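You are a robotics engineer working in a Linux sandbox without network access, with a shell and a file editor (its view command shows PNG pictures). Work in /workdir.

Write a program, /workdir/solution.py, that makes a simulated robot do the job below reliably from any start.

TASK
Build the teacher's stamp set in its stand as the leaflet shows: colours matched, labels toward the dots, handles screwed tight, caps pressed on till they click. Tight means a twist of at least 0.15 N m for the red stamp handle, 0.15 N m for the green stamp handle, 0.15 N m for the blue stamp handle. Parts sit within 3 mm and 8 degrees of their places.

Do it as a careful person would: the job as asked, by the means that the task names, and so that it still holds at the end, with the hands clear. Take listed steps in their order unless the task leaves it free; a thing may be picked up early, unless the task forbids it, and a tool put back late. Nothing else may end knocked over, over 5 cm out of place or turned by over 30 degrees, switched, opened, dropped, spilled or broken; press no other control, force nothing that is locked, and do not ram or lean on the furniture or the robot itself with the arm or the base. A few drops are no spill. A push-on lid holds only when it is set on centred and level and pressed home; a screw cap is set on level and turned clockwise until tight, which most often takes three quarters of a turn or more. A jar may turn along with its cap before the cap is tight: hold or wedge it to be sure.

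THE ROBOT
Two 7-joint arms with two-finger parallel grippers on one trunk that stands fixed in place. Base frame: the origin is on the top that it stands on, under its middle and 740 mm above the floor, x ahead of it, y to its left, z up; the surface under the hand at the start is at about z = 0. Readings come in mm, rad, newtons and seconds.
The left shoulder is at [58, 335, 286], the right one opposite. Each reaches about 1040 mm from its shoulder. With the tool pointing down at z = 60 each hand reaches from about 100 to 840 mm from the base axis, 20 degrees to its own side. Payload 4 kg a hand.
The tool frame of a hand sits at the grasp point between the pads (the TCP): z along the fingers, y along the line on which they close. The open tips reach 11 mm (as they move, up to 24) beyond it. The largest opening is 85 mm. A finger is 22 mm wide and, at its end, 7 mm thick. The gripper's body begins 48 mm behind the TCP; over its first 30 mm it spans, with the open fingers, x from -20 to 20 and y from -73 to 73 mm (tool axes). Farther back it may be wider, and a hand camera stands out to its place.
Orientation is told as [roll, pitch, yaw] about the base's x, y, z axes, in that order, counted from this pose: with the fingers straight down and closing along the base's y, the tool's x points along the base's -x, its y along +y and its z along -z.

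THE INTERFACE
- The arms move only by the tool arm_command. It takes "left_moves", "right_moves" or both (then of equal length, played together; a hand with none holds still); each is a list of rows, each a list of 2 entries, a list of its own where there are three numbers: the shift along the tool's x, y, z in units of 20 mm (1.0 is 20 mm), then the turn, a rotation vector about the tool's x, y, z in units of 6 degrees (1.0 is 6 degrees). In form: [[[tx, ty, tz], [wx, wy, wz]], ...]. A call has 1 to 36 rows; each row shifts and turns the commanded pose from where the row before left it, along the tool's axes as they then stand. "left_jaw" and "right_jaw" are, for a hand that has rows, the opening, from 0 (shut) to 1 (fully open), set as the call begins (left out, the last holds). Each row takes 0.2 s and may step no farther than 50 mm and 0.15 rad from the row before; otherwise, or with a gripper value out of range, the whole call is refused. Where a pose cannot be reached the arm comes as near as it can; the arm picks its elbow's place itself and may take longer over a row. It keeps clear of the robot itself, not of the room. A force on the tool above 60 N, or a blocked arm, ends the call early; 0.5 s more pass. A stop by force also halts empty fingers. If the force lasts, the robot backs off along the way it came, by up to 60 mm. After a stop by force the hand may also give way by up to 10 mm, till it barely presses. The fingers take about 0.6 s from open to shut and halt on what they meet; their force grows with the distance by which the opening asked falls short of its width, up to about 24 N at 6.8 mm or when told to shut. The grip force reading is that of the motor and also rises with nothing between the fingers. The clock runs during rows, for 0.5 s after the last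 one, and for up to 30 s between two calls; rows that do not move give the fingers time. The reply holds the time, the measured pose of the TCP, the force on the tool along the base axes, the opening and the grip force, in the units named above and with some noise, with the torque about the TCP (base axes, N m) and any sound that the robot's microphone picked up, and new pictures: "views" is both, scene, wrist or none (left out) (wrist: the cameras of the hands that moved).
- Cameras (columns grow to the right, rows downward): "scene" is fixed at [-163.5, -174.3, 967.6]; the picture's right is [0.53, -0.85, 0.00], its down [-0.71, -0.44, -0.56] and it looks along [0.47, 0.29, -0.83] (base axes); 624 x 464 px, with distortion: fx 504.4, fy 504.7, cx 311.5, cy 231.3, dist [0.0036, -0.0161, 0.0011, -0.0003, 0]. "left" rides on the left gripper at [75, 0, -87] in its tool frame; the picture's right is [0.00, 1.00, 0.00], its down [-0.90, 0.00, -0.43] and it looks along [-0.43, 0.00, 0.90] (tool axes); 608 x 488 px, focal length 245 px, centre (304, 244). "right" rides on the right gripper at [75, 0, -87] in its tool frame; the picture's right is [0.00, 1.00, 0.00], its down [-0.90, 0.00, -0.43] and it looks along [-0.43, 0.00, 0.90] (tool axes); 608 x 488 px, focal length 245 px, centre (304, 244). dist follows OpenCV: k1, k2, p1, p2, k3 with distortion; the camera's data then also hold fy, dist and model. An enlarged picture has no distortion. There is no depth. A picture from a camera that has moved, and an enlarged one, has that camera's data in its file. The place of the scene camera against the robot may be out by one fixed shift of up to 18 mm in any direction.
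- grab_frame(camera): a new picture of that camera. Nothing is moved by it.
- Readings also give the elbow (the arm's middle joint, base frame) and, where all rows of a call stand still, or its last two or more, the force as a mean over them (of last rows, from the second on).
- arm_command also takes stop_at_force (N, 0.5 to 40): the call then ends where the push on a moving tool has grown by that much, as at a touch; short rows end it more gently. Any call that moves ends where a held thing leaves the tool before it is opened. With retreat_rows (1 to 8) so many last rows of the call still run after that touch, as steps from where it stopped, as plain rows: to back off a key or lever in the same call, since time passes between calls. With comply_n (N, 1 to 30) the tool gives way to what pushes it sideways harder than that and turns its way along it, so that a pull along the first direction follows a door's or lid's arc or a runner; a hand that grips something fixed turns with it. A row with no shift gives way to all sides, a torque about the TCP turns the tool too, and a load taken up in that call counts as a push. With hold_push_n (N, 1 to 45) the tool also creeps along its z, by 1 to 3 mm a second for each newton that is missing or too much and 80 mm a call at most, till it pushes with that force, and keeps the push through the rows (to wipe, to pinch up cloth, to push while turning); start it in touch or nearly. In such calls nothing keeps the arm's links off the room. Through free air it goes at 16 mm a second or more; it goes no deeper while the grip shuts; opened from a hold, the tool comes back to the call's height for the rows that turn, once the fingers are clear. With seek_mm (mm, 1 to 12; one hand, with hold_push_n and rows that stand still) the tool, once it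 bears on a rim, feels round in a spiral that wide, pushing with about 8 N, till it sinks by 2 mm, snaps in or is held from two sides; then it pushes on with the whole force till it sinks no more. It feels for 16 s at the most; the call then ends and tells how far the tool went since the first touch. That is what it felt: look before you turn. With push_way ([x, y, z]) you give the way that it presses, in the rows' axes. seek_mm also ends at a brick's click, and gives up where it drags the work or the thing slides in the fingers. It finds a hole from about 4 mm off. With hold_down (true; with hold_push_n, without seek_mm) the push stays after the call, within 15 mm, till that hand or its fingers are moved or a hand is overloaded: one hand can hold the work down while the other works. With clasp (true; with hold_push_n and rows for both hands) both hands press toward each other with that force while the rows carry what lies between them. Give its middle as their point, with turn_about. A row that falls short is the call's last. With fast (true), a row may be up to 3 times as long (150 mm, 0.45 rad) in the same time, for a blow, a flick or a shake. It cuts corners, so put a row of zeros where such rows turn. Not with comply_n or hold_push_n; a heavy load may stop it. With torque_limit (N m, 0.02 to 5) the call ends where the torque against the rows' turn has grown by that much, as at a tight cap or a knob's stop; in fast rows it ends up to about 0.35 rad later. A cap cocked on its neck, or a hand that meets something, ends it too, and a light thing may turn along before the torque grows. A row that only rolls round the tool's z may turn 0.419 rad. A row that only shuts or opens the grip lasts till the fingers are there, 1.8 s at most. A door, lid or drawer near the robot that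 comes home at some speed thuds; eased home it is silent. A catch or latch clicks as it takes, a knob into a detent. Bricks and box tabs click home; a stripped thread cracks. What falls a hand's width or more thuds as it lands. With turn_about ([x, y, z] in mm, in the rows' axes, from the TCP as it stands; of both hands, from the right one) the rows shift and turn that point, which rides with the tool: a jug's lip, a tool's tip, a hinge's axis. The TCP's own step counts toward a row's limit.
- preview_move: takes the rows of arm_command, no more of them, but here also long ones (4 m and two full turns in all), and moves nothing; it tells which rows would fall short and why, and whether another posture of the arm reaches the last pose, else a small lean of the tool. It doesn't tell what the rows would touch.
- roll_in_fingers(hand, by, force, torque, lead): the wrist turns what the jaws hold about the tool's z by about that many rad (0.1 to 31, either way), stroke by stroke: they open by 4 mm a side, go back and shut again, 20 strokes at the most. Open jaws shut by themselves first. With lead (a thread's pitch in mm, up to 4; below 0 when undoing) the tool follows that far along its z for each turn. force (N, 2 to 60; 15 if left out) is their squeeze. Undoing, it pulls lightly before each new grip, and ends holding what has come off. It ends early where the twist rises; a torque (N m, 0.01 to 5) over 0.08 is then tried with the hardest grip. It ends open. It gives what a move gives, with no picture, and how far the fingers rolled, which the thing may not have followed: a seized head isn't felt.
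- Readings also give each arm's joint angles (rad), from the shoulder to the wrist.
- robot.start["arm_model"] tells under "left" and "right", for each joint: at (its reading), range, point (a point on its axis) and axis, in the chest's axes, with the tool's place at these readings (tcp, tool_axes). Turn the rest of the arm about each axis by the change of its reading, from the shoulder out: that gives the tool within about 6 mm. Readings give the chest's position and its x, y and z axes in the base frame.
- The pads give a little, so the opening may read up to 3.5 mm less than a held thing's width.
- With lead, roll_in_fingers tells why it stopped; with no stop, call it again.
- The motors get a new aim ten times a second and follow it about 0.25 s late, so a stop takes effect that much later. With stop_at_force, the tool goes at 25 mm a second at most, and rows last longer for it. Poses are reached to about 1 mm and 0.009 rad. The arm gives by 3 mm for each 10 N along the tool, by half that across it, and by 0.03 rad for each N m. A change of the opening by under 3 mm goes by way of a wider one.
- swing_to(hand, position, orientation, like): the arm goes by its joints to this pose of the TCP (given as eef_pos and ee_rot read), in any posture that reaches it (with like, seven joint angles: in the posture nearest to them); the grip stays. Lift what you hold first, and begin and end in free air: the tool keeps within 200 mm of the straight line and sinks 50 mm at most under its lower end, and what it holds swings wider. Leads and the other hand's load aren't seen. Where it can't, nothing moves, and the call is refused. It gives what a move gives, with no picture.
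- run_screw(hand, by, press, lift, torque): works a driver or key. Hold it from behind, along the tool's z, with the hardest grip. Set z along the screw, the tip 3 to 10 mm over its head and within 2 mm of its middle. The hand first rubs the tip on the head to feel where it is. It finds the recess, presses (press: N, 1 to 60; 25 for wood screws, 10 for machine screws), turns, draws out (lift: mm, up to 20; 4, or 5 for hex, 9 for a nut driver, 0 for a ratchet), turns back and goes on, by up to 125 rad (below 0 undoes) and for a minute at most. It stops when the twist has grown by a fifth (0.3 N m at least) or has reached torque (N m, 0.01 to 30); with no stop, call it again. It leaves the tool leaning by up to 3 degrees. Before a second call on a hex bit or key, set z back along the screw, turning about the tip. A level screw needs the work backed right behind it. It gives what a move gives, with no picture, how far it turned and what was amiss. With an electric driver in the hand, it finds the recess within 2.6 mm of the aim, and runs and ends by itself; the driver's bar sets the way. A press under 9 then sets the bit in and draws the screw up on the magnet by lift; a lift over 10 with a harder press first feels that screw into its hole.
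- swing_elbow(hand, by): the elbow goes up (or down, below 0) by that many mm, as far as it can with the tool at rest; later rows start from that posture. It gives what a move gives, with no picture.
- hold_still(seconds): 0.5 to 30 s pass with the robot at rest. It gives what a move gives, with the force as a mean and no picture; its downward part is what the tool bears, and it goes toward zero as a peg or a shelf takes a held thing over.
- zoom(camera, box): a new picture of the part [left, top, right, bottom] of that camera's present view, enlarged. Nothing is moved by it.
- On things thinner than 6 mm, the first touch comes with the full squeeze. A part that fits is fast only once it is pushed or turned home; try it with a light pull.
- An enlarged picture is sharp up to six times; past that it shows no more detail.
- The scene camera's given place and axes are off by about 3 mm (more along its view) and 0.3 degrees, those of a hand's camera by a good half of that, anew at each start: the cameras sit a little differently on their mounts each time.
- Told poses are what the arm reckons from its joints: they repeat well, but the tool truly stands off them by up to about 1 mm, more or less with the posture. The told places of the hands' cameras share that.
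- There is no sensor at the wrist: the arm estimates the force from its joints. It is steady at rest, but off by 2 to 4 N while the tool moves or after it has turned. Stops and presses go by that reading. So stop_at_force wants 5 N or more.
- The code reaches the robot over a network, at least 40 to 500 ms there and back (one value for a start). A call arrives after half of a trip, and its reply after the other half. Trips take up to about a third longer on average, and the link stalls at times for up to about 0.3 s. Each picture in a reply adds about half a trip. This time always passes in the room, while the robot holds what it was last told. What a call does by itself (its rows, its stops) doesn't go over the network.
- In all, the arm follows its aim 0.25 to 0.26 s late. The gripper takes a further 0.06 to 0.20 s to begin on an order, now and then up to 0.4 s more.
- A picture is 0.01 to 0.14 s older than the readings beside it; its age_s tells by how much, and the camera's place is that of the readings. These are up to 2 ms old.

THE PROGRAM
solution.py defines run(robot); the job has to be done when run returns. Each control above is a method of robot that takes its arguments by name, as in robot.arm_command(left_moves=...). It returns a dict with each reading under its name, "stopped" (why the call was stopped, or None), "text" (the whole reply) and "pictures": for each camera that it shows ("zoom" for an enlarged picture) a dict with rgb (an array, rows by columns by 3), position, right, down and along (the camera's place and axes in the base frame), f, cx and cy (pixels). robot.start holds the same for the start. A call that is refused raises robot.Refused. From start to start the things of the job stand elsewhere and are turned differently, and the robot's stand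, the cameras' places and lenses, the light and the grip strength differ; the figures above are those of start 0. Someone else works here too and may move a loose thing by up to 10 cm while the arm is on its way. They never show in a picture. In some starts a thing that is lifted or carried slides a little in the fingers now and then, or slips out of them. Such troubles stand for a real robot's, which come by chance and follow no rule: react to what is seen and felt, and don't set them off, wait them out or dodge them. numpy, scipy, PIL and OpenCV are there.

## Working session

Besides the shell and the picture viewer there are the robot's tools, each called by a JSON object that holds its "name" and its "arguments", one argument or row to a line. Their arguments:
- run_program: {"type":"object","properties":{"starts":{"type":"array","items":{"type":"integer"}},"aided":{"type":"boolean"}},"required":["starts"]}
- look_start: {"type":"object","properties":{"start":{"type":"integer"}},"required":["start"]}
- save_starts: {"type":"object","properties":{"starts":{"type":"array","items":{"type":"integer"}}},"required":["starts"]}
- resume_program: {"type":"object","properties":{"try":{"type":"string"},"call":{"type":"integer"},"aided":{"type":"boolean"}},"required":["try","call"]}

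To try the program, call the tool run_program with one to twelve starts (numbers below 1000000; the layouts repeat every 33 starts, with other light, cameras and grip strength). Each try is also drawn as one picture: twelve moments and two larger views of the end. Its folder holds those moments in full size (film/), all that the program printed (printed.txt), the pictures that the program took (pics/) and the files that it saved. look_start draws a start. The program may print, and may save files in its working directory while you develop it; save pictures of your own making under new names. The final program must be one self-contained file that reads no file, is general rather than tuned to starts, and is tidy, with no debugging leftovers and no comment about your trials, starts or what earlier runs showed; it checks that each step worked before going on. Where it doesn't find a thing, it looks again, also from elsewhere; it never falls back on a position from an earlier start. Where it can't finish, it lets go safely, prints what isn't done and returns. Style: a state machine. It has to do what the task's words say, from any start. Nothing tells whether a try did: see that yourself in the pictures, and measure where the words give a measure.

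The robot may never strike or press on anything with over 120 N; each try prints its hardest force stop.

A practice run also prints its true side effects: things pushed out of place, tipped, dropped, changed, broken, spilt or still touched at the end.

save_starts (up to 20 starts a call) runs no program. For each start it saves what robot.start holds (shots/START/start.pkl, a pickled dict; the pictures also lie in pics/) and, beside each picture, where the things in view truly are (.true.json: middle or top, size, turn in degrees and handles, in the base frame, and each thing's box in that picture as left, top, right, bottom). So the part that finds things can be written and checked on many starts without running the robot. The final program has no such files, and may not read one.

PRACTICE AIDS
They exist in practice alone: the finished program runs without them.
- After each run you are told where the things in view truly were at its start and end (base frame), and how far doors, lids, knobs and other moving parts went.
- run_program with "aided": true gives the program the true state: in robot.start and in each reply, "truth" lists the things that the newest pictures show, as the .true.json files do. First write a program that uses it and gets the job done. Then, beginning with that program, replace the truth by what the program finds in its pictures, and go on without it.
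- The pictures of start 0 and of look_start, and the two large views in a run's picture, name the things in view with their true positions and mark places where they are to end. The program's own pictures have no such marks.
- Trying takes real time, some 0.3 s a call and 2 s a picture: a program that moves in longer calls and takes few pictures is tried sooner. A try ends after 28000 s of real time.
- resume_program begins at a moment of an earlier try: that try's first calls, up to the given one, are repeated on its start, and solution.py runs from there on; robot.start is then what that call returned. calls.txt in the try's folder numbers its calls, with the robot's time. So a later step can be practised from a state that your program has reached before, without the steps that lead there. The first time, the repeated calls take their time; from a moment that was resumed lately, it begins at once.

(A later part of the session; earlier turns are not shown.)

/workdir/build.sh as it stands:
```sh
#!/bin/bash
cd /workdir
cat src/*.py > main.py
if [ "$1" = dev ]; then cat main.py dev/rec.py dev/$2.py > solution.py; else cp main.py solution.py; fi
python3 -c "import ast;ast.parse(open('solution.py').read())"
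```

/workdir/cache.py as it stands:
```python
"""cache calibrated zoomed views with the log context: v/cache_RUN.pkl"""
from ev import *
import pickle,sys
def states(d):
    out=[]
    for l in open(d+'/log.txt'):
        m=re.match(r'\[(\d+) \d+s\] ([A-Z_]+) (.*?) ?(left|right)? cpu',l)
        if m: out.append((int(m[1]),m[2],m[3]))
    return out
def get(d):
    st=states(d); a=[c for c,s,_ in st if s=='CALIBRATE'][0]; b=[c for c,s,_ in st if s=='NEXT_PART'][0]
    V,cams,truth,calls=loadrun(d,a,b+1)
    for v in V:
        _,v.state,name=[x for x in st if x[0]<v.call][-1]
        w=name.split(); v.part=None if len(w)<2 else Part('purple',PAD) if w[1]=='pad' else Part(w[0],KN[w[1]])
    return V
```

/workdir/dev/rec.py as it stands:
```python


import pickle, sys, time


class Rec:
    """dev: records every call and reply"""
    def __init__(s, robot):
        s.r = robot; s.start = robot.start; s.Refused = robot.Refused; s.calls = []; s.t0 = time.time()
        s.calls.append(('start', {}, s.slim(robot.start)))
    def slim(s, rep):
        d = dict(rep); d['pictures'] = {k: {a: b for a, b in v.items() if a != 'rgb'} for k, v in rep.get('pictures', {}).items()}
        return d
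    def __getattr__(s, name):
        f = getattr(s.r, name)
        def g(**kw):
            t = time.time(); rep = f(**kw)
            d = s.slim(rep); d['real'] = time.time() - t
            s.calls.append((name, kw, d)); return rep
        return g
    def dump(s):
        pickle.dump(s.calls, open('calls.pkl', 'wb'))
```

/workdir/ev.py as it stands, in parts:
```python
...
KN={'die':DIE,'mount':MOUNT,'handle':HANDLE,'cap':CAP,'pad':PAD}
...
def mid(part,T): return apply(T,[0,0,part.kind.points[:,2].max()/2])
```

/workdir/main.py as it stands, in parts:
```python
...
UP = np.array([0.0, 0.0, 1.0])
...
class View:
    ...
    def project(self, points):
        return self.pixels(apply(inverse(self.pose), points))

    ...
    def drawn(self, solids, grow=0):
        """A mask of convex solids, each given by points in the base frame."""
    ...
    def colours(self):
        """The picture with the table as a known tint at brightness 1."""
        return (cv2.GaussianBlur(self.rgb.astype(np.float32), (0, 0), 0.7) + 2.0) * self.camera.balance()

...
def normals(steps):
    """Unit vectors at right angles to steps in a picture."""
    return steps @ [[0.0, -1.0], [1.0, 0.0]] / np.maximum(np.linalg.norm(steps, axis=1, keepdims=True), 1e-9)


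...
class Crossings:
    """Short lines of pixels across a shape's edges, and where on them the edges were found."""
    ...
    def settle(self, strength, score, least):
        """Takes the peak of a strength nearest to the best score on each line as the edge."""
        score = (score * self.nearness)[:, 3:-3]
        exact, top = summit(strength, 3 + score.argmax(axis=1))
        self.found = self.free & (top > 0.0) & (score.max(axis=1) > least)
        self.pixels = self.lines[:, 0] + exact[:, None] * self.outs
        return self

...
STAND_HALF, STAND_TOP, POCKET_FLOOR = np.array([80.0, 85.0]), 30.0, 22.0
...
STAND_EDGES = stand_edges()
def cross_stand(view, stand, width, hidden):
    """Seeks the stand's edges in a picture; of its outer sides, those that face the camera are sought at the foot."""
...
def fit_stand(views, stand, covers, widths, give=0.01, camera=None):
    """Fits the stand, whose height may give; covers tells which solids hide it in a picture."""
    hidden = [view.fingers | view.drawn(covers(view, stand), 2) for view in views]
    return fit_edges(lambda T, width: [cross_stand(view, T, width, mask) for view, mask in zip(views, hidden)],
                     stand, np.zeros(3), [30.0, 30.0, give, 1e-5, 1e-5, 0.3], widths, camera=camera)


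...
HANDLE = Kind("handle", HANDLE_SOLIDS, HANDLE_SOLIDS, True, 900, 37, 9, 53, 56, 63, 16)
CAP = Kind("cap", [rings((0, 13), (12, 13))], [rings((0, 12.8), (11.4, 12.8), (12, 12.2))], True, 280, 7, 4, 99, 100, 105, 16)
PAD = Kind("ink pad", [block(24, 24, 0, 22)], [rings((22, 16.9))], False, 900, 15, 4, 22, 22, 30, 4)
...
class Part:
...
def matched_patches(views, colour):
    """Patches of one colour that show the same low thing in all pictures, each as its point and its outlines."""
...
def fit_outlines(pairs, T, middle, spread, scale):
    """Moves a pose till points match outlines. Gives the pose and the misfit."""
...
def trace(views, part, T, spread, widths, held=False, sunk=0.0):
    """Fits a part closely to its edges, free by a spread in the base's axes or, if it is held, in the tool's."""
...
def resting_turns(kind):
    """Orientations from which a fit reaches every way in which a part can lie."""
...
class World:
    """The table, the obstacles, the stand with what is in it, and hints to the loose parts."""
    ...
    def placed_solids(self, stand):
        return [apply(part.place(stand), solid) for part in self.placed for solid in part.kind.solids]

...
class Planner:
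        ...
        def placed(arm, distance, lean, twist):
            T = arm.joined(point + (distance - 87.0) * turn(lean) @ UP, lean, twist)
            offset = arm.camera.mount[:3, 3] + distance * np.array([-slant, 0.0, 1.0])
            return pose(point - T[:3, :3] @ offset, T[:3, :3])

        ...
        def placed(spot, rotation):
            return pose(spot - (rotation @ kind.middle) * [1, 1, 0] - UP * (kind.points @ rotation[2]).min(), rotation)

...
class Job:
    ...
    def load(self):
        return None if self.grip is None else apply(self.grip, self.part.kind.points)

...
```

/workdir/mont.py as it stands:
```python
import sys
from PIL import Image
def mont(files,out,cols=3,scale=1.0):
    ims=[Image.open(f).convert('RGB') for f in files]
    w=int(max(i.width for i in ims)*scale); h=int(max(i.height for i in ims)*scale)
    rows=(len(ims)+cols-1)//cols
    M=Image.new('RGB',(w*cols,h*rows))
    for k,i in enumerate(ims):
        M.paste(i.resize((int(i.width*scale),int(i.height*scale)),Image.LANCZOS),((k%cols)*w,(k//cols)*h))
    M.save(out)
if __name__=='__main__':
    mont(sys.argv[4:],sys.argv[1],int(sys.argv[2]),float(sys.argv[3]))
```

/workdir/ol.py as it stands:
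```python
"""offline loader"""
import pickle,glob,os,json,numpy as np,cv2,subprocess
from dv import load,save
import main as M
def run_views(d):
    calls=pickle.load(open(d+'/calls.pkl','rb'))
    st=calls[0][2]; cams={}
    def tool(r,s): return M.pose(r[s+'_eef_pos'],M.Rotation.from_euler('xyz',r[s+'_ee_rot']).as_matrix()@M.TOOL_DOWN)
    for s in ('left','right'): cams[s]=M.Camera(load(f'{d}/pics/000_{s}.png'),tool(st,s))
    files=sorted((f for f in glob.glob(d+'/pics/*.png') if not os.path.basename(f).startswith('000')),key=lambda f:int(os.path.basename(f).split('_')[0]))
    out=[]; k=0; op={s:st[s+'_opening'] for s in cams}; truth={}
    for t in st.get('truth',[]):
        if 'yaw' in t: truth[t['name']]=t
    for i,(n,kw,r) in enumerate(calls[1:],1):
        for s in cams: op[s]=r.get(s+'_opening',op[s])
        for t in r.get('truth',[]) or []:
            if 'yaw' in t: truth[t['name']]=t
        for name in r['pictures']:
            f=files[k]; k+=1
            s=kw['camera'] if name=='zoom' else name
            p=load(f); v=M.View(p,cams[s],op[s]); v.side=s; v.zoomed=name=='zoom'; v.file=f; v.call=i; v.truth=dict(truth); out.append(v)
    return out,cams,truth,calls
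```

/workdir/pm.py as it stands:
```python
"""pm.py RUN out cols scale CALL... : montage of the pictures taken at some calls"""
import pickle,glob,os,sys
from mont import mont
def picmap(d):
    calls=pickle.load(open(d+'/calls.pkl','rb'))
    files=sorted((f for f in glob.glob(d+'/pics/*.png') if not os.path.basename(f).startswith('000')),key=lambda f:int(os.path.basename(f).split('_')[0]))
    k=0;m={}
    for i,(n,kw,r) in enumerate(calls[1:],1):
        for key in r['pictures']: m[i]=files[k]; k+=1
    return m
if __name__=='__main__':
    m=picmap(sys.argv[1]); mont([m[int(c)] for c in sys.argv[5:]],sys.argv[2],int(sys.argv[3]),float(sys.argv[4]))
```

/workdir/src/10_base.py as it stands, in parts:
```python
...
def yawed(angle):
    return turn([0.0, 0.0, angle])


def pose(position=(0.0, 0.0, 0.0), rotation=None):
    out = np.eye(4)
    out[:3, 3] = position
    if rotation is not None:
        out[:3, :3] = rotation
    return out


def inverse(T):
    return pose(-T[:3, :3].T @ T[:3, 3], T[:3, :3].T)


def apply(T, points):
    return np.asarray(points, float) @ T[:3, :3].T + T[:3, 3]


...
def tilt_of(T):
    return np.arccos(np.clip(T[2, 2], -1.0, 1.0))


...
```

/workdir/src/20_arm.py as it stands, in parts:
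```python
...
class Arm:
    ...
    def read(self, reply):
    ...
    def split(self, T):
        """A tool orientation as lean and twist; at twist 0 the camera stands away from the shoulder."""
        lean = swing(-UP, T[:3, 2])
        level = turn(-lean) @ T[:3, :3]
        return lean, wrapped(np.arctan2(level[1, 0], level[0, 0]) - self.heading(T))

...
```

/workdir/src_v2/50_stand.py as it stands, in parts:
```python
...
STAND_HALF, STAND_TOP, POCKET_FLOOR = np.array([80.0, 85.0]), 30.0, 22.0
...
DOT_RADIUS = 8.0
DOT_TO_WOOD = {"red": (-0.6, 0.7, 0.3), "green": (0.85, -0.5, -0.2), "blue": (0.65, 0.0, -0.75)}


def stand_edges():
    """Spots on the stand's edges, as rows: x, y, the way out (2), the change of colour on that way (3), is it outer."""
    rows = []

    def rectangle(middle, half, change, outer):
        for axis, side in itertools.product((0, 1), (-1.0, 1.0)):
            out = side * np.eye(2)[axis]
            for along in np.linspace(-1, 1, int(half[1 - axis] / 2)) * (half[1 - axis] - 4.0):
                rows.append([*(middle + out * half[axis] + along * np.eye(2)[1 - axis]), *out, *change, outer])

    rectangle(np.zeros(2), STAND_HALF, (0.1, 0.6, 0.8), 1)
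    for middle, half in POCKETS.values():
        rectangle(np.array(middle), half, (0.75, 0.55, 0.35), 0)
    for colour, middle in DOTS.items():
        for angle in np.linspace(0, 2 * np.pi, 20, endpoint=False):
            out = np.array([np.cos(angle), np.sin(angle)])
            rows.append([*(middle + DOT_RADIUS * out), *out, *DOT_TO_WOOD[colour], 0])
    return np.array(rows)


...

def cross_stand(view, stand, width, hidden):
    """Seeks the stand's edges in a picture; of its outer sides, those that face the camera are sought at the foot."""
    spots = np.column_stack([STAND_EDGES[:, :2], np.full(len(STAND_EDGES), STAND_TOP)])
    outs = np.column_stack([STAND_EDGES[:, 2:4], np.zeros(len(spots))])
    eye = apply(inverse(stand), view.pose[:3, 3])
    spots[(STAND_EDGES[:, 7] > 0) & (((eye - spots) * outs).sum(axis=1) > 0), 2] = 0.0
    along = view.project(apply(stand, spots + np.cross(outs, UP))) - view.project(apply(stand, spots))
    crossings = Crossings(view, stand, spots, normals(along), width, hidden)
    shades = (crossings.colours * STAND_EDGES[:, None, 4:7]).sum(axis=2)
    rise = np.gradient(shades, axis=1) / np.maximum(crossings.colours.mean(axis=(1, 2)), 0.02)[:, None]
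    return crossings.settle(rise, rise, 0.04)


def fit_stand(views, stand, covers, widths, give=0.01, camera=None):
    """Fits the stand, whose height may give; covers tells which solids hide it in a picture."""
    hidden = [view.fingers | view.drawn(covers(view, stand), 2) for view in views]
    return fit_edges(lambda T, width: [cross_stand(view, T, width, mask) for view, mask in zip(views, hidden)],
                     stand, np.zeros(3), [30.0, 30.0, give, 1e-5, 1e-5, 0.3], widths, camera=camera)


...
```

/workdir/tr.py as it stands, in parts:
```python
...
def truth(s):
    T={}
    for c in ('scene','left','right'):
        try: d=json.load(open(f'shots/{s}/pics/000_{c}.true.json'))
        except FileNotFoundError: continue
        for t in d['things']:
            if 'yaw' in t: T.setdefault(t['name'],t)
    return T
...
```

View /workdir/v/a.png

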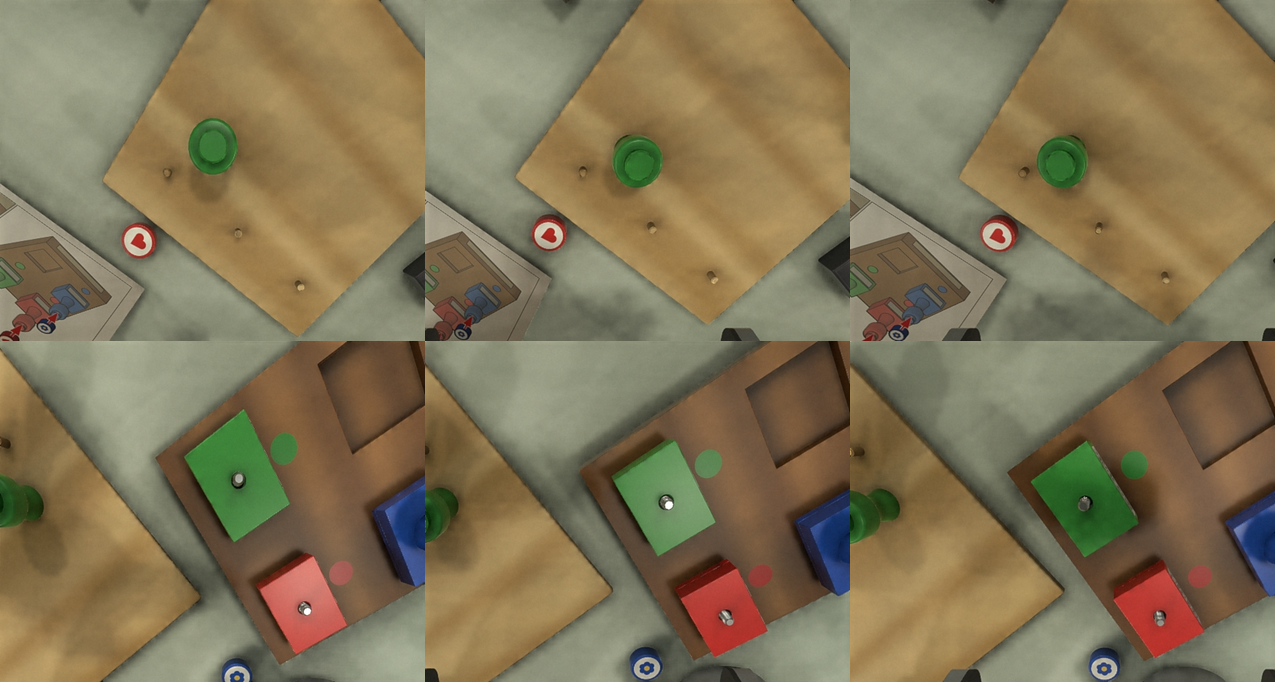

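```bash
cd /workdir && cat ev.py && cat > /tmp/d.py <<'EOF'
import sys; sys.path.insert(0,'/workdir')
from cache import *
V={v.call:v for v in get('runs/012_start20')}
pickle.dump(V,open('/tmp/V20.pkl','wb'))
for cs in ((496,498,500),(504,506,508)):
  vs=[V[c] for c in cs]
  for point,ol in matched_patches(vs,'green'):
    print(point)
    for kind in (HANDLE,CAP):
        part=Part('green',kind); pairs=[(o,np.vstack(part.painted)) for o in ol]
        for rotation in resting_turns(kind)[:3]:
            T,m1=fit_outlines(pairs,pose(point,rotation)@pose(-kind.middle),kind.middle,[8]*3+[.2]*3,2.0)
            T2,m=fit_outlines(pairs,T,kind.middle,[5]*3+[.2]*3,.4)
            T3,q=trace(vs,part,T2,[4.0]*3+[.2]*3,(4.0,2.5,1.5,1.0))
            print(kind.name,np.round(T[:3,3],1),round(m1,2),np.round(T2[:3,3],1),round(np.degrees(tilt_of(T2))),round(m,2),np.round(T3[:3,3],1),round(np.degrees(tilt_of(T3))),round(q,2))
EOF
python3 /tmp/d.py
```

```text
from ol import *
from main import *
import re,time
nocover=lambda v,s:[]
def loadrun(d,a=42,b=71):
    V,cams,truth,calls=run_views(d)
    for c in cams.values():
        c.tables+= [M.table_colour(v.rgb) for v in V if v.camera is c and not v.zoomed and v.call<a]
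    t=V[12].truth['stamp stand']; stand=pose([*t['centre'][:2],0],yawed(np.radians(t['yaw'])))
    for s,c in cams.items():
        vs=[v for v in V if v.camera is c and not v.zoomed and a<v.call<b]
        st,q=fit_stand(vs,stand,nocover,(9,6,4,3,2,1.5),camera=c)
        print(s,len(vs),np.round(st[:2,3],1),round(np.degrees(yaw_of(st)),1),t['centre'],round(q,2),np.round(c.fix[:3,3],2),np.round(np.degrees(turn_vector(c.fix[:3,:3])),2))
    return V,cams,truth,calls
KN={'die':DIE,'mount':MOUNT,'handle':HANDLE,'cap':CAP,'pad':PAD}
def tname(p): return 'small ink pad' if p.kind is PAD else f"{p.colour} picture cap" if p.kind is CAP else f"{p.colour} stamp {p.kind.name}"
def tpose(v,p):
    t=v.truth[tname(p)]; return pose([*t['centre'][:2],t['foot_top_z'][0]],yawed(np.radians(t['yaw']))),t
def mid(part,T): return apply(T,[0,0,part.kind.points[:,2].max()/2])
left 4 [ 152.3 -110.1] -6.5 [152.0, -110.0, 15.0] 0.96 [ 0.09 -0.65  3.19] [-0.16 -0.02 -0.02]
right 4 [ 151.4 -110.7] -6.6 [152.0, -110.0, 15.0] 0.92 [-0.21  0.47 -2.7 ] [-0.05 -0.1  -0.03]
[280.20832513  51.8178872   51.59116571]
handle [283.1  54.8   9. ] 0.68 [283.5  54.3   7.7] 5 0.67 [284.3  54.8   9.8] 7 0.85
handle [282.2  53.6   9.2] 0.74 [283.6  54.1   7.6] 5 0.67 [284.1  54.1   9.8] 6 0.85
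handle [282.2  53.1   9.2] 0.78 [282.8  54.5   7.6] 5 0.72 [284.2  54.7   9.9] 6 0.84
cap [279.   50.8  46.8] 0.57 [278.6  50.5  46.8] 24 0.51 [278.7  50.4  47.1] 25 0.48
cap [277.7  52.1  47.1] 0.52 [277.9  52.   47.2] 26 0.52 [278.3  51.7  47. ] 23 0.58
cap [280.5  49.2  47.1] 0.53 [280.4  49.4  47.3] 28 0.54 [282.1  50.   47.2] 26 0.57
[280.9788609   52.01163127  50.73634381]
handle [277.   53.2   9. ] 0.66 [276.5  53.9   7.6] 6 0.68 [276.5  54.4  10. ] 7 0.82
handle [275.2  53.6   9. ] 0.7 [276.3  53.2   7.6] 6 0.67 [277.3  52.    9.7] 5 0.85
handle [274.3  52.5   9.2] 0.81 [276.2  53.7   7.6] 6 0.67 [273.9  54.6  10.5] 10 0.82
cap [282.3  51.1  46.6] 0.59 [282.8  50.8  46.7] 24 0.51 [283.1  51.7  48. ] 24 0.58
cap [277.7  52.1  47. ] 0.51 [277.8  52.5  47.2] 33 0.52 [278.3  52.2  47. ] 24 0.57
cap [281.   49.2  46.9] 0.54 [281.   49.4  47. ] 28 0.54 [281.5  49.6  47.5] 26 0.53
[204.15529962 -49.85947692  48.62970094]
handle [219.9 -60.4  30.6] 1.37 [222.8 -59.8  34.7] 61 1.29 [219.1 -63.2  26.4] 55 0.35
handle [175.7 -53.7  48.4] 1.38 [176.5 -53.5  52.7] 105 1.41 [180.  -51.8  58.7] 109 0.41
handle [175.5 -54.2  47.5] 1.42 [176.5 -53.5  52.7] 106 1.43 [179.  -52.5  57. ] 108 0.38
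cap [219.1 -43.   64.7] 2.67 [212.9 -41.2  67.7] 29 2.79 [214.7 -44.5  66.6] 32 0.13
cap [215.1 -40.2  69.9] 2.65 [215.2 -40.8  73.3] 47 2.64 [211.1 -49.7  59. ] 53 0.13
cap [213.4 -43.4  61.6] 2.65 [213.4 -44.6  62.4] 48 2.63 [209.9 -50.6  53.4] 53 0.24
```

```bash
cd /workdir && grep -h "fit_stand" runs/012_start*/log.txt | grep -v fix | awk '{print}' | python3 -c "
import sys,re,numpy as np
R=[]
for l in sys.stdin:
    m=re.search(r'\[(\d+) .*q ([\d.]+) ERR \[(.*?)\]',l)
    if m and int(m[1])>70:
        e=[float(x) for x in m[3].split()]; R.append([float(m[2]),*e])
        if float(m[2])<0.85 or np.hypot(*e[:2])>2.3: print(l.strip()[:130])
R=np.array(R); print(len(R),np.percentile(R[:,0],[5,25,50]))
"; sed -n '/^\[48[0-9] /p;/^\[49[01] /p;/^\[6[12][0-9] /p;/^\[63[0-2] /p' runs/012_start20/log.txt | grep -E "fit_stand|trace " | cut -c1-150; python3 pm.py runs/012_start20 v/a.png 1 1.6 618
```

```text
[190 342s]    fit_stand (322.9,125.6,0.2 y90.0 t0.0) q 0.77 ERR [-0.1  0.6  0.2] true y90.0 t0
[200 373s]    fit_stand (320.9,124.5,-0.0 y89.7 t0.0) q 0.70 ERR [-2.1  0.5 -0. ] true y90.0 t0
[296 552s]    fit_stand (322.0,123.9,0.5 y90.2 t0.0) q 0.84 ERR [-0.   0.9  0.5] true y90.0 t0
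[341 797s]    fit_stand (322.3,124.4,-0.7 y90.1 t0.0) q 0.80 ERR [ 0.3  1.4 -0.7] true y90.0 t0
[477 1134s]    fit_stand (321.2,124.8,0.3 y90.1 t0.0) q 0.83 ERR [-0.8  1.8  0.3] true y90.0 t0
[486 1149s]    fit_stand (320.8,124.9,0.4 y90.1 t0.0) q 0.82 ERR [-1.2  1.9  0.4] true y90.0 t0
[730 1675s]    fit_stand (321.7,125.2,-0.3 y90.1 t0.0) q 0.84 ERR [-0.3  2.2 -0.3] true y90.0 t0
[97 138s]    fit_stand (307.3,187.0,-0.3 y-91.0 t0.0) q 0.83 ERR [ 0.3  0.  -0.3] true y-91.0 t0
[107 165s]    fit_stand (308.4,183.0,-0.1 y-90.6 t0.0) q 0.81 ERR [ 0.4  0.  -0.1] true y-91.0 t0
[157 238s]    fit_stand (307.1,182.3,-0.2 y-91.1 t0.0) q 0.81 ERR [-0.9  0.3 -0.2] true y-91.0 t0
[167 259s]    fit_stand (309.9,182.2,-0.3 y-91.2 t0.0) q 0.69 ERR [ 1.9  0.2 -0.3] true y-91.0 t0
[194 300s]    fit_stand (308.7,182.3,-0.3 y-91.1 t0.0) q 0.84 ERR [ 0.7  0.3 -0.3] true y-91.0 t0
[335 600s]    fit_stand (308.1,182.3,0.3 y-91.5 t0.0) q 0.83 ERR [0.1 0.3 0.3] true y-91.0 t0
[698 1326s]    fit_stand (308.7,182.3,0.2 y-91.1 t0.0) q 0.80 ERR [0.7 0.3 0.2] true y-91.0 t0
[728 1371s]    fit_stand (303.5,183.1,-5.9 y-91.4 t0.0) q 0.67 ERR [-4.5  1.1 -5.9] true y-91.0 t0
[733 1374s]    fit_stand (306.1,183.1,-4.3 y-91.4 t0.0) q 0.76 ERR [-1.9  1.1 -4.3] true y-91.0 t0
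[761 1414s]    fit_stand (307.6,182.7,-1.0 y-91.4 t0.0) q 0.81 ERR [-0.4  0.7 -1. ] true y-91.0 t0
[820 1500s]    fit_stand (308.3,181.5,0.0 y-91.1 t0.0) q 0.78 ERR [ 0.3 -0.5  0. ] true y-91.0 t0
[618 1225s]    fit_stand (151.2,-107.0,-0.4 y-6.2 t0.0) q 0.64 ERR [ 0.2  4.  -0.4] true y-6.0 t0
[665 1486s]    fit_stand (152.2,-110.1,-0.4 y-6.6 t0.0) q 0.63 ERR [ 1.2  0.9 -0.4] true y-6.0 t0
[724 1618s]    fit_stand (151.7,-110.3,0.2 y-6.2 t0.0) q 0.83 ERR [0.7 0.7 0.2] true y-6.0 t0
[747 1663s]    fit_stand (151.2,-106.5,-0.5 y-6.2 t0.0) q 0.67 ERR [ 0.2  4.5 -0.5] true y-6.0 t0
[758 1710s]    fit_stand (150.8,-110.9,0.2 y-6.2 t0.0) q 0.79 ERR [-0.2  0.1  0.2] true y-6.0 t0
[768 1728s]    fit_stand (151.2,-106.0,6.1 y-6.2 t0.0) q 0.66 ERR [0.2 4.  6.1] true y-6.0 t0
[773 1734s]    fit_stand (150.9,-110.8,-0.5 y-6.1 t0.0) q 0.79 ERR [-0.1 -0.8 -0.5] true y-6.0 t0
[792 1770s]    fit_stand (150.8,-111.7,-1.1 y-6.1 t0.0) q 0.84 ERR [-0.2 -1.7 -1.1] true y-6.0 t0
[802 1787s]    fit_stand (150.7,-110.7,-0.5 y-6.2 t0.0) q 0.77 ERR [-0.3 -0.7 -0.5] true y-6.0 t0
[856 1889s]    fit_stand (156.1,-109.8,4.2 y-6.1 t0.0) q 0.65 ERR [5.1 0.2 4.2] true y-6.0 t0
[871 1906s]    fit_stand (151.9,-110.0,-0.0 y-5.9 t0.0) q 0.69 ERR [ 0.9  0.  -0. ] true y-6.0 t0
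[159 255s]    fit_stand (410.6,28.2,-0.1 y0.0 t0.0) q 1.00 ERR [-2.4  1.2 -0.1] true y0.0 t0
[178 284s]    fit_stand (410.3,28.5,-1.0 y0.0 t0.0) q 0.96 ERR [-2.7  1.5 -1. ] true y0.0 t0
[187 298s]    fit_stand (410.3,28.6,-0.6 y0.0 t0.0) q 0.99 ERR [-2.7  1.6 -0.6] true y0.0 t0
[283 463s]    fit_stand (410.1,28.3,-0.9 y0.3 t0.0) q 0.95 ERR [-2.9  1.3 -0.9] true y0.0 t0
[292 478s]    fit_stand (410.0,28.5,-0.9 y0.1 t0.0) q 0.94 ERR [-3.   1.5 -0.9] true y0.0 t0
109 [0.678 0.84  0.95 ]
[490 1032s]    fit_stand (152.4,-110.6,-0.6 y-6.3 t0.0) q 0.91 ERR [ 1.4  0.4 -0.6] true y-6.0 t0
[491 1032s]    trace blue handle (107.1,-138.3,52.5 y-5.3 t0.0) moved [-0.3 -0.4 -0.1] 0.9d q 0.77 ERR [ 1.1 -0.3 -0.5] true y-113.0 t0
[610 1211s]    retrace (279.2,51.3,9.5 y148.3 t0.0) moved [ 0.3 -0.3 -0.7] 4.6d q 0.72 ERR [-0.8 -0.7  1.5] true y-167.0 t0
[618 1225s]    fit_stand (151.2,-107.0,-0.4 y-6.2 t0.0) q 0.64 ERR [ 0.2  4.  -0.4] true y-6.0 t0
[631 1336s]    fit_stand (150.8,-111.2,0.4 y-6.2 t0.0) q 0.96 ERR [-0.2 -0.2  0.4] true y-6.0 t0
[632 1336s]    trace green handle (197.9,-64.2,53.4 y-6.0 t0.0) moved [ 0.2  0.2 -0.1] 0.2d q 0.74 ERR [-0.1 -0.2  0.4] true y84.0 t0
```

View /workdir/v/a.png

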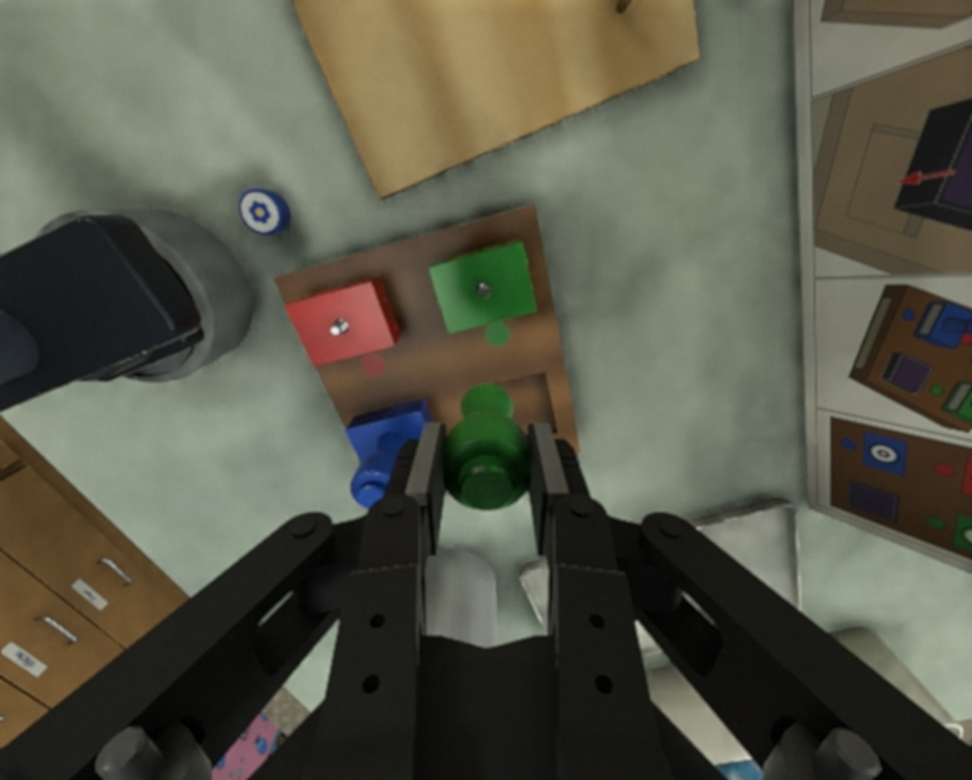

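```bash
cd /workdir && cat > stands.py <<'EOF'
"""collect whole views used for stand tracking -> v/stands.pkl (view, prior stand, placed parts, held load, truth)"""
from cache import *
out=[]
for d in sys.argv[1:]:
    V={v.call:v for v in get(d)}; placed=[]; prior=None; held=None; state=None
    for l in open(d+'/log.txt'):
        m=re.match(r'\[(\d+) \d+s\] ([A-Z_]+) (.*?) ?(left|right)? cpu',l)
        if m:
            state=m[2]; w=m[3].split(); part=None if len(w)<2 else Part('purple',PAD) if w[1]=='pad' else Part(w[0],KN[w[1]])
            if state=='VERIFY' and part not in placed: placed.append(part)
            if state=='FIND' and part in placed: placed.remove(part)
        m=re.match(r'\[(\d+) \d+s\] +trace_held \((.*?),(.*?),(.*?) y(.*?) t',l)
        if m: held=inverse(V[int(m[1])].tool)@pose([float(m[k]) for k in(2,3,4)],yawed(np.radians(float(m[5]))))
        m=re.match(r'\[(\d+) \d+s\] +fit_stand \((.*?),(.*?),(.*?) y(.*?) t.*q ([\d.]+)',l)
        if m:
            c=int(m[1]); T=pose([float(m[k]) for k in(2,3,4)],yawed(np.radians(float(m[5]))))
            if state in('CARRY','VERIFY','INSPECT') and 'stamp stand' in V[c].truth:
                v=V[c]; v.__dict__.pop('colours',None); v.__dict__.pop('masks',None)
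                out.append(dict(d=d,call=c,view=v,prior=prior,placed=[(p.colour,p.kind.name) for p in placed],load=apply(held,part.kind.points) if state=='CARRY' else None,true=v.truth['stamp stand']))
            if float(m[6])>.85 or prior is None: prior=T
pickle.dump(out,open('v/stands.pkl','wb')); print(len(out))
EOF
python3 stands.py runs/012_start{1,14,20,26} runs/011_start{0,4,5,9} 2>&1 | tail -1
cat > /tmp/s.py <<'EOF'
import sys; sys.path.insert(0,'/workdir')
from ev import *
import pickle
S=pickle.load(open('v/stands.pkl','rb')); K={k.name:k for k in KN.values()}
def cov(s):
    w=World(); w.placed=[Part(c,K[k]) for c,k in s['placed']]
    return lambda v,st: w.placed_solids(st)+([] if s['load'] is None else [apply(v.tool,1.1*s['load'])])
def draw(s,T,width=2.0):
    v=s['view']; hid=v.fingers|v.drawn(cov(s)(v,T),2); c=cross_stand(v,T,width,hid)
    px=v.project(apply(T,c.spots)); lo=px.min(0)-15; hi=px.max(0)+15; mid=(lo+hi)/2; z=640/max(hi-lo)
    A=np.array([[z,0,320-z*mid[0]],[0,z,320-z*mid[1]]]); im=cv2.warpAffine(np.clip(v.rgb*1.4,0,255).astype(np.uint8),A,(640,640),flags=cv2.INTER_CUBIC)
    for p,q,fr,fo in zip(px,c.pixels,c.free,c.found):
        if fr: cv2.circle(im,tuple(np.round(A@[*p,1]).astype(int)),2,(255,255,0),-1)
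        if fo: cv2.circle(im,tuple(np.round(A@[*q,1]).astype(int)),2,(0,255,255),-1)
    return im
if __name__=='__main__':
    ims=[]
    for s in S:
        if (s['d'][5:],s['call']) in (('012_start20',618),('012_start20',768),('012_start20',856),('012_start14',728)):
            T,q=fit_stand([s['view']],s['prior'],cov(s),(7.,4.,2.,1.2),give=1.5); print(s['call'],np.round(T[:3,3],1),q,s['true']['centre'],np.round(s['prior'][:3,3],1))
            ims.append(draw(s,s['prior'],7.0))
    cv2.imwrite('v/a.png',np.vstack([np.hstack(ims[:2]),np.hstack(ims[2:])])[...,::-1])
EOF
python3 /tmp/s.py
```

```text
277
728 [303.5 183.1  -6. ] 0.6781609195402298 [308.0, 182.0, 15.0] [308.  182.6  -0.9]
618 [ 151.2 -106.9   -0.4] 0.632 [151.0, -111.0, 15.0] [ 152.4 -110.6   -0.6]
768 [ 151.2 -105.9    6.2] 0.6453488372093024 [151.0, -110.0, 15.0] [ 151.7 -110.8    0.5]
856 [ 156.1 -109.8    4.3] 0.6387096774193548 [151.0, -110.0, 15.0] [ 151.7 -110.8    0. ]
```

View /workdir/v/a.png

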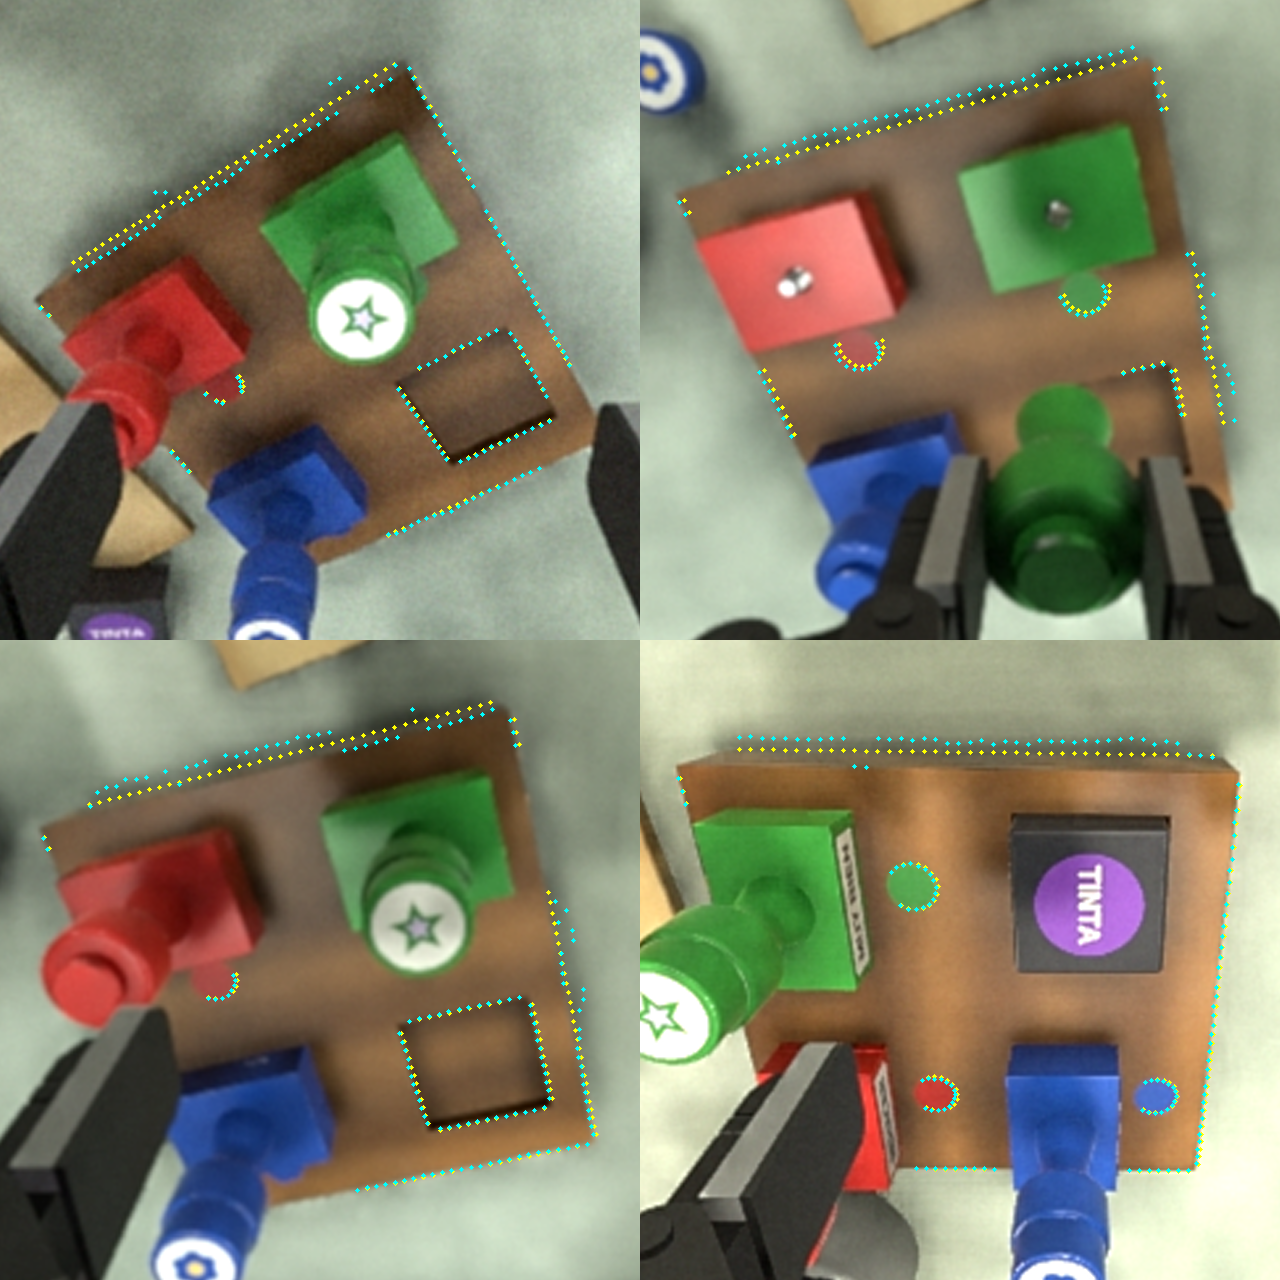

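```bash
cd /workdir && cat > /tmp/s2.py <<'EOF'
import sys; sys.path.insert(0,'/workdir'); sys.path.insert(0,'/tmp')
import main as M
from s import *
def make(mode):
    def cross(view, stand, width, hidden):
        E=STAND_EDGES.copy()
        spots = np.column_stack([E[:, :2], np.full(len(E), STAND_TOP)])
        outs = np.column_stack([E[:, 2:4], np.zeros(len(spots))])
        eye = apply(inverse(stand), view.pose[:3, 3])
        facing=(E[:, 7] > 0) & (((eye - spots) * outs).sum(axis=1) > 0)
        W=(-1.5,0.7,0.83)
        if mode=='A': spots[facing,2]=0
        if mode=='B': spots[facing,2]=0; E[E[:,7]>0,4:7]=W
        if mode in 'CE': E,spots,outs=E[~facing],spots[~facing],outs[~facing]
        if mode in 'DE': E[E[:,7]>0,4:7]=W
        along = view.project(apply(stand, spots + np.cross(outs, UP))) - view.project(apply(stand, spots))
        c = Crossings(view, stand, spots, normals(along), width, hidden)
        shades = (c.colours * E[:, None, 4:7]).sum(axis=2)
        rise = np.gradient(shades, axis=1) / np.maximum(c.colours.mean(axis=(1, 2)), 0.02)[:, None]
        return c.settle(rise, rise, 0.04)
    return cross
R={}
for mode in 'ABCDE':
    M.cross_stand=make(mode); r=[]
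    for s in S:
        T,q=fit_stand([s['view']],pose([*s['prior'][:2,3],0],s['prior'][:3,:3]),cov(s),(7.,4.,2.,1.2),give=1.5)
        r.append([q,*(T[:2,3]-s['true']['centre'][:2]),T[2,3]])
    R[mode]=r=np.array(r); e=np.hypot(r[:,1],r[:,2])
    print(mode,'q',np.round(np.percentile(r[:,0],[0,1,5,25,50]),2),'err',np.round(np.percentile(e,[50,90,99,100]),1),'z',np.round(np.percentile(r[:,3],[0,5,50,95,100]),1),flush=True)
pickle.dump(R,open('/tmp/R.pkl','wb'))
EOF
python3 /tmp/s2.py
```

```text
A q [0.38 0.38 0.58 0.83 0.92] err [1.  2.6 4.7 8. ] z [-7.8 -2.3 -0.1  0.4  6. ]
B q [0.29 0.49 0.73 0.95 0.99] err [1.1 2.5 4.8 8.7] z [-9.2 -1.5 -0.5 -0.   0.3]
C q [0.38 0.38 0.77 0.9  0.96] err [0.9 1.9 3.1 8. ] z [-1.  -0.7 -0.1  0.4  1. ]
D q [0.65 0.65 0.84 0.97 0.99] err [1.  2.  5.6 8.1] z [-1.4 -0.9 -0.3  0.3  7.1]
E q [0.42 0.42 0.83 0.98 1.  ] err [1.  1.8 3.  3.1] z [-1.2 -1.  -0.4  0.1  0.7]
```

```bash
cd /workdir && python3 - <<'EOF'
p='src/50_stand.py'
s=open(p).read()
a=s.index('def cross_stand'); b=s.index('def fit_stand')
s=s[:a]+'''def cross_stand(view, stand, width, hidden):
    """Seeks the edges of the stand's top in a picture, but not those above outer sides that face the camera."""
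    eye = apply(inverse(stand), view.pose[:3, 3])
    edges = STAND_EDGES[STAND_EDGES[:, 7] * ((eye[:2] - STAND_EDGES[:, :2]) * STAND_EDGES[:, 2:4]).sum(axis=1) <= 0.0]
    spots = np.column_stack([edges[:, :2], np.full(len(edges), STAND_TOP)])
    sideways = np.column_stack([edges[:, 3], -edges[:, 2], np.zeros(len(edges))])
    along = view.project(apply(stand, spots + sideways)) - view.project(apply(stand, spots))
    crossings = Crossings(view, stand, spots, normals(along), width, hidden)
    shades = (crossings.colours * edges[:, None, 4:7]).sum(axis=2)
    rise = np.gradient(shades, axis=1) / np.maximum(crossings.colours.mean(axis=(1, 2)), 0.02)[:, None]
    return crossings.settle(rise, rise, 0.04)


'''+s[b:]
s=s.replace("rectangle(np.zeros(2), STAND_HALF, (0.1, 0.6, 0.8), 1)","rectangle(np.zeros(2), STAND_HALF, WOOD_TO_TABLE, 1)")
s=s.replace('''"blue": (0.65, 0.0, -0.75)}
''','''"blue": (0.65, 0.0, -0.75)}
WOOD_TO_TABLE = (-1.5, 0.7, 0.83)  # blind to shadows on the table
''')
open(p,'w').write(s)
EOF
./build.sh dev log; cat > /tmp/s3.py <<'EOF'
import sys; sys.path.insert(0,'/workdir'); sys.path.insert(0,'/tmp')
from s import *
ims=[]
for s in S:
    T,q=fit_stand([s['view']],pose([*s['prior'][:2,3],0],s['prior'][:3,:3]),cov(s),(7.,4.,2.,1.2),give=1.5)
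    if q<0.8:
        T2,q2=fit_stand([s['view']],T,cov(s),(7.,4.,2.,1.2),give=1.5)
        print(s['d'],s['call'],round(q,2),np.round(T[:3,3],1),round(q2,2),np.round(T2[:3,3],1),s['true']['centre'],np.round(s['prior'][:3,3],1)); ims.append((q,draw(s,T,1.2)))
ims=[i for _,i in sorted(ims,key=lambda x:x[0])]
cv2.imwrite('v/a.png',np.vstack([np.hstack([ims[0],ims[-1]]),np.hstack([ims[-2],ims[-4]])])[...,::-1])
EOF
python3 /tmp/s3.py
```

```text
runs/012_start14 761 0.78 [307.6 182.6  -1.2] 0.8 [307.6 182.6  -1.2] [308.0, 182.0, 15.0] [307.2 182.5  -1.3]
runs/012_start20 802 0.79 [ 150.8 -110.7   -0.8] 0.75 [ 150.8 -110.7   -0.7] [151.0, -110.0, 15.0] [ 151.7 -110.8    0.5]
runs/011_start0 309 0.63 [308.7 145.6  -0.4] 0.62 [308.7 145.6  -0.4] [311.0, 146.0, 15.0] [309.  145.6  -0.4]
runs/011_start4 280 0.63 [ 3.213e+02  2.089e+02 -3.000e-01] 0.65 [ 3.213e+02  2.089e+02 -3.000e-01] [321.0, 209.0, 15.0] [ 3.209e+02  2.088e+02 -3.000e-01]
runs/011_start4 648 0.52 [321.6 207.5  -0.4] 0.52 [321.6 207.5  -0.4] [322.0, 208.0, 15.0] [ 3.217e+02  2.076e+02 -1.000e-01]
runs/011_start4 691 0.42 [321.4 206.7  -0.8] 0.42 [321.3 206.8  -1.1] [322.0, 208.0, 15.0] [321.4 207.5  -0.5]
runs/011_start4 691 0.42 [321.4 206.7  -0.8] 0.42 [321.3 206.8  -1.1] [322.0, 208.0, 15.0] [321.4 207.5  -0.5]
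runs/011_start4 691 0.42 [321.4 206.7  -0.8] 0.42 [321.3 206.8  -1.1] [322.0, 208.0, 15.0] [321.4 207.5  -0.5]
runs/011_start4 691 0.42 [321.4 206.7  -0.8] 0.42 [321.3 206.8  -1.1] [322.0, 208.0, 15.0] [321.4 207.5  -0.5]
runs/011_start4 691 0.42 [321.4 206.7  -0.8] 0.42 [321.3 206.8  -1.1] [322.0, 208.0, 15.0] [321.4 207.5  -0.5]
runs/011_start5 370 0.6 [408.4   1.4  -0.8] 0.59 [408.5   1.5  -1. ] [409.0, 4.0, 15.0] [ 4.078e+02  5.100e+00 -3.000e-01]
runs/011_start9 714 0.76 [404.5  22.3  -0.8] 0.8 [404.5  22.3  -0.8] [403.0, 22.0, 15.0] [404.5  21.4  -1.2]
```

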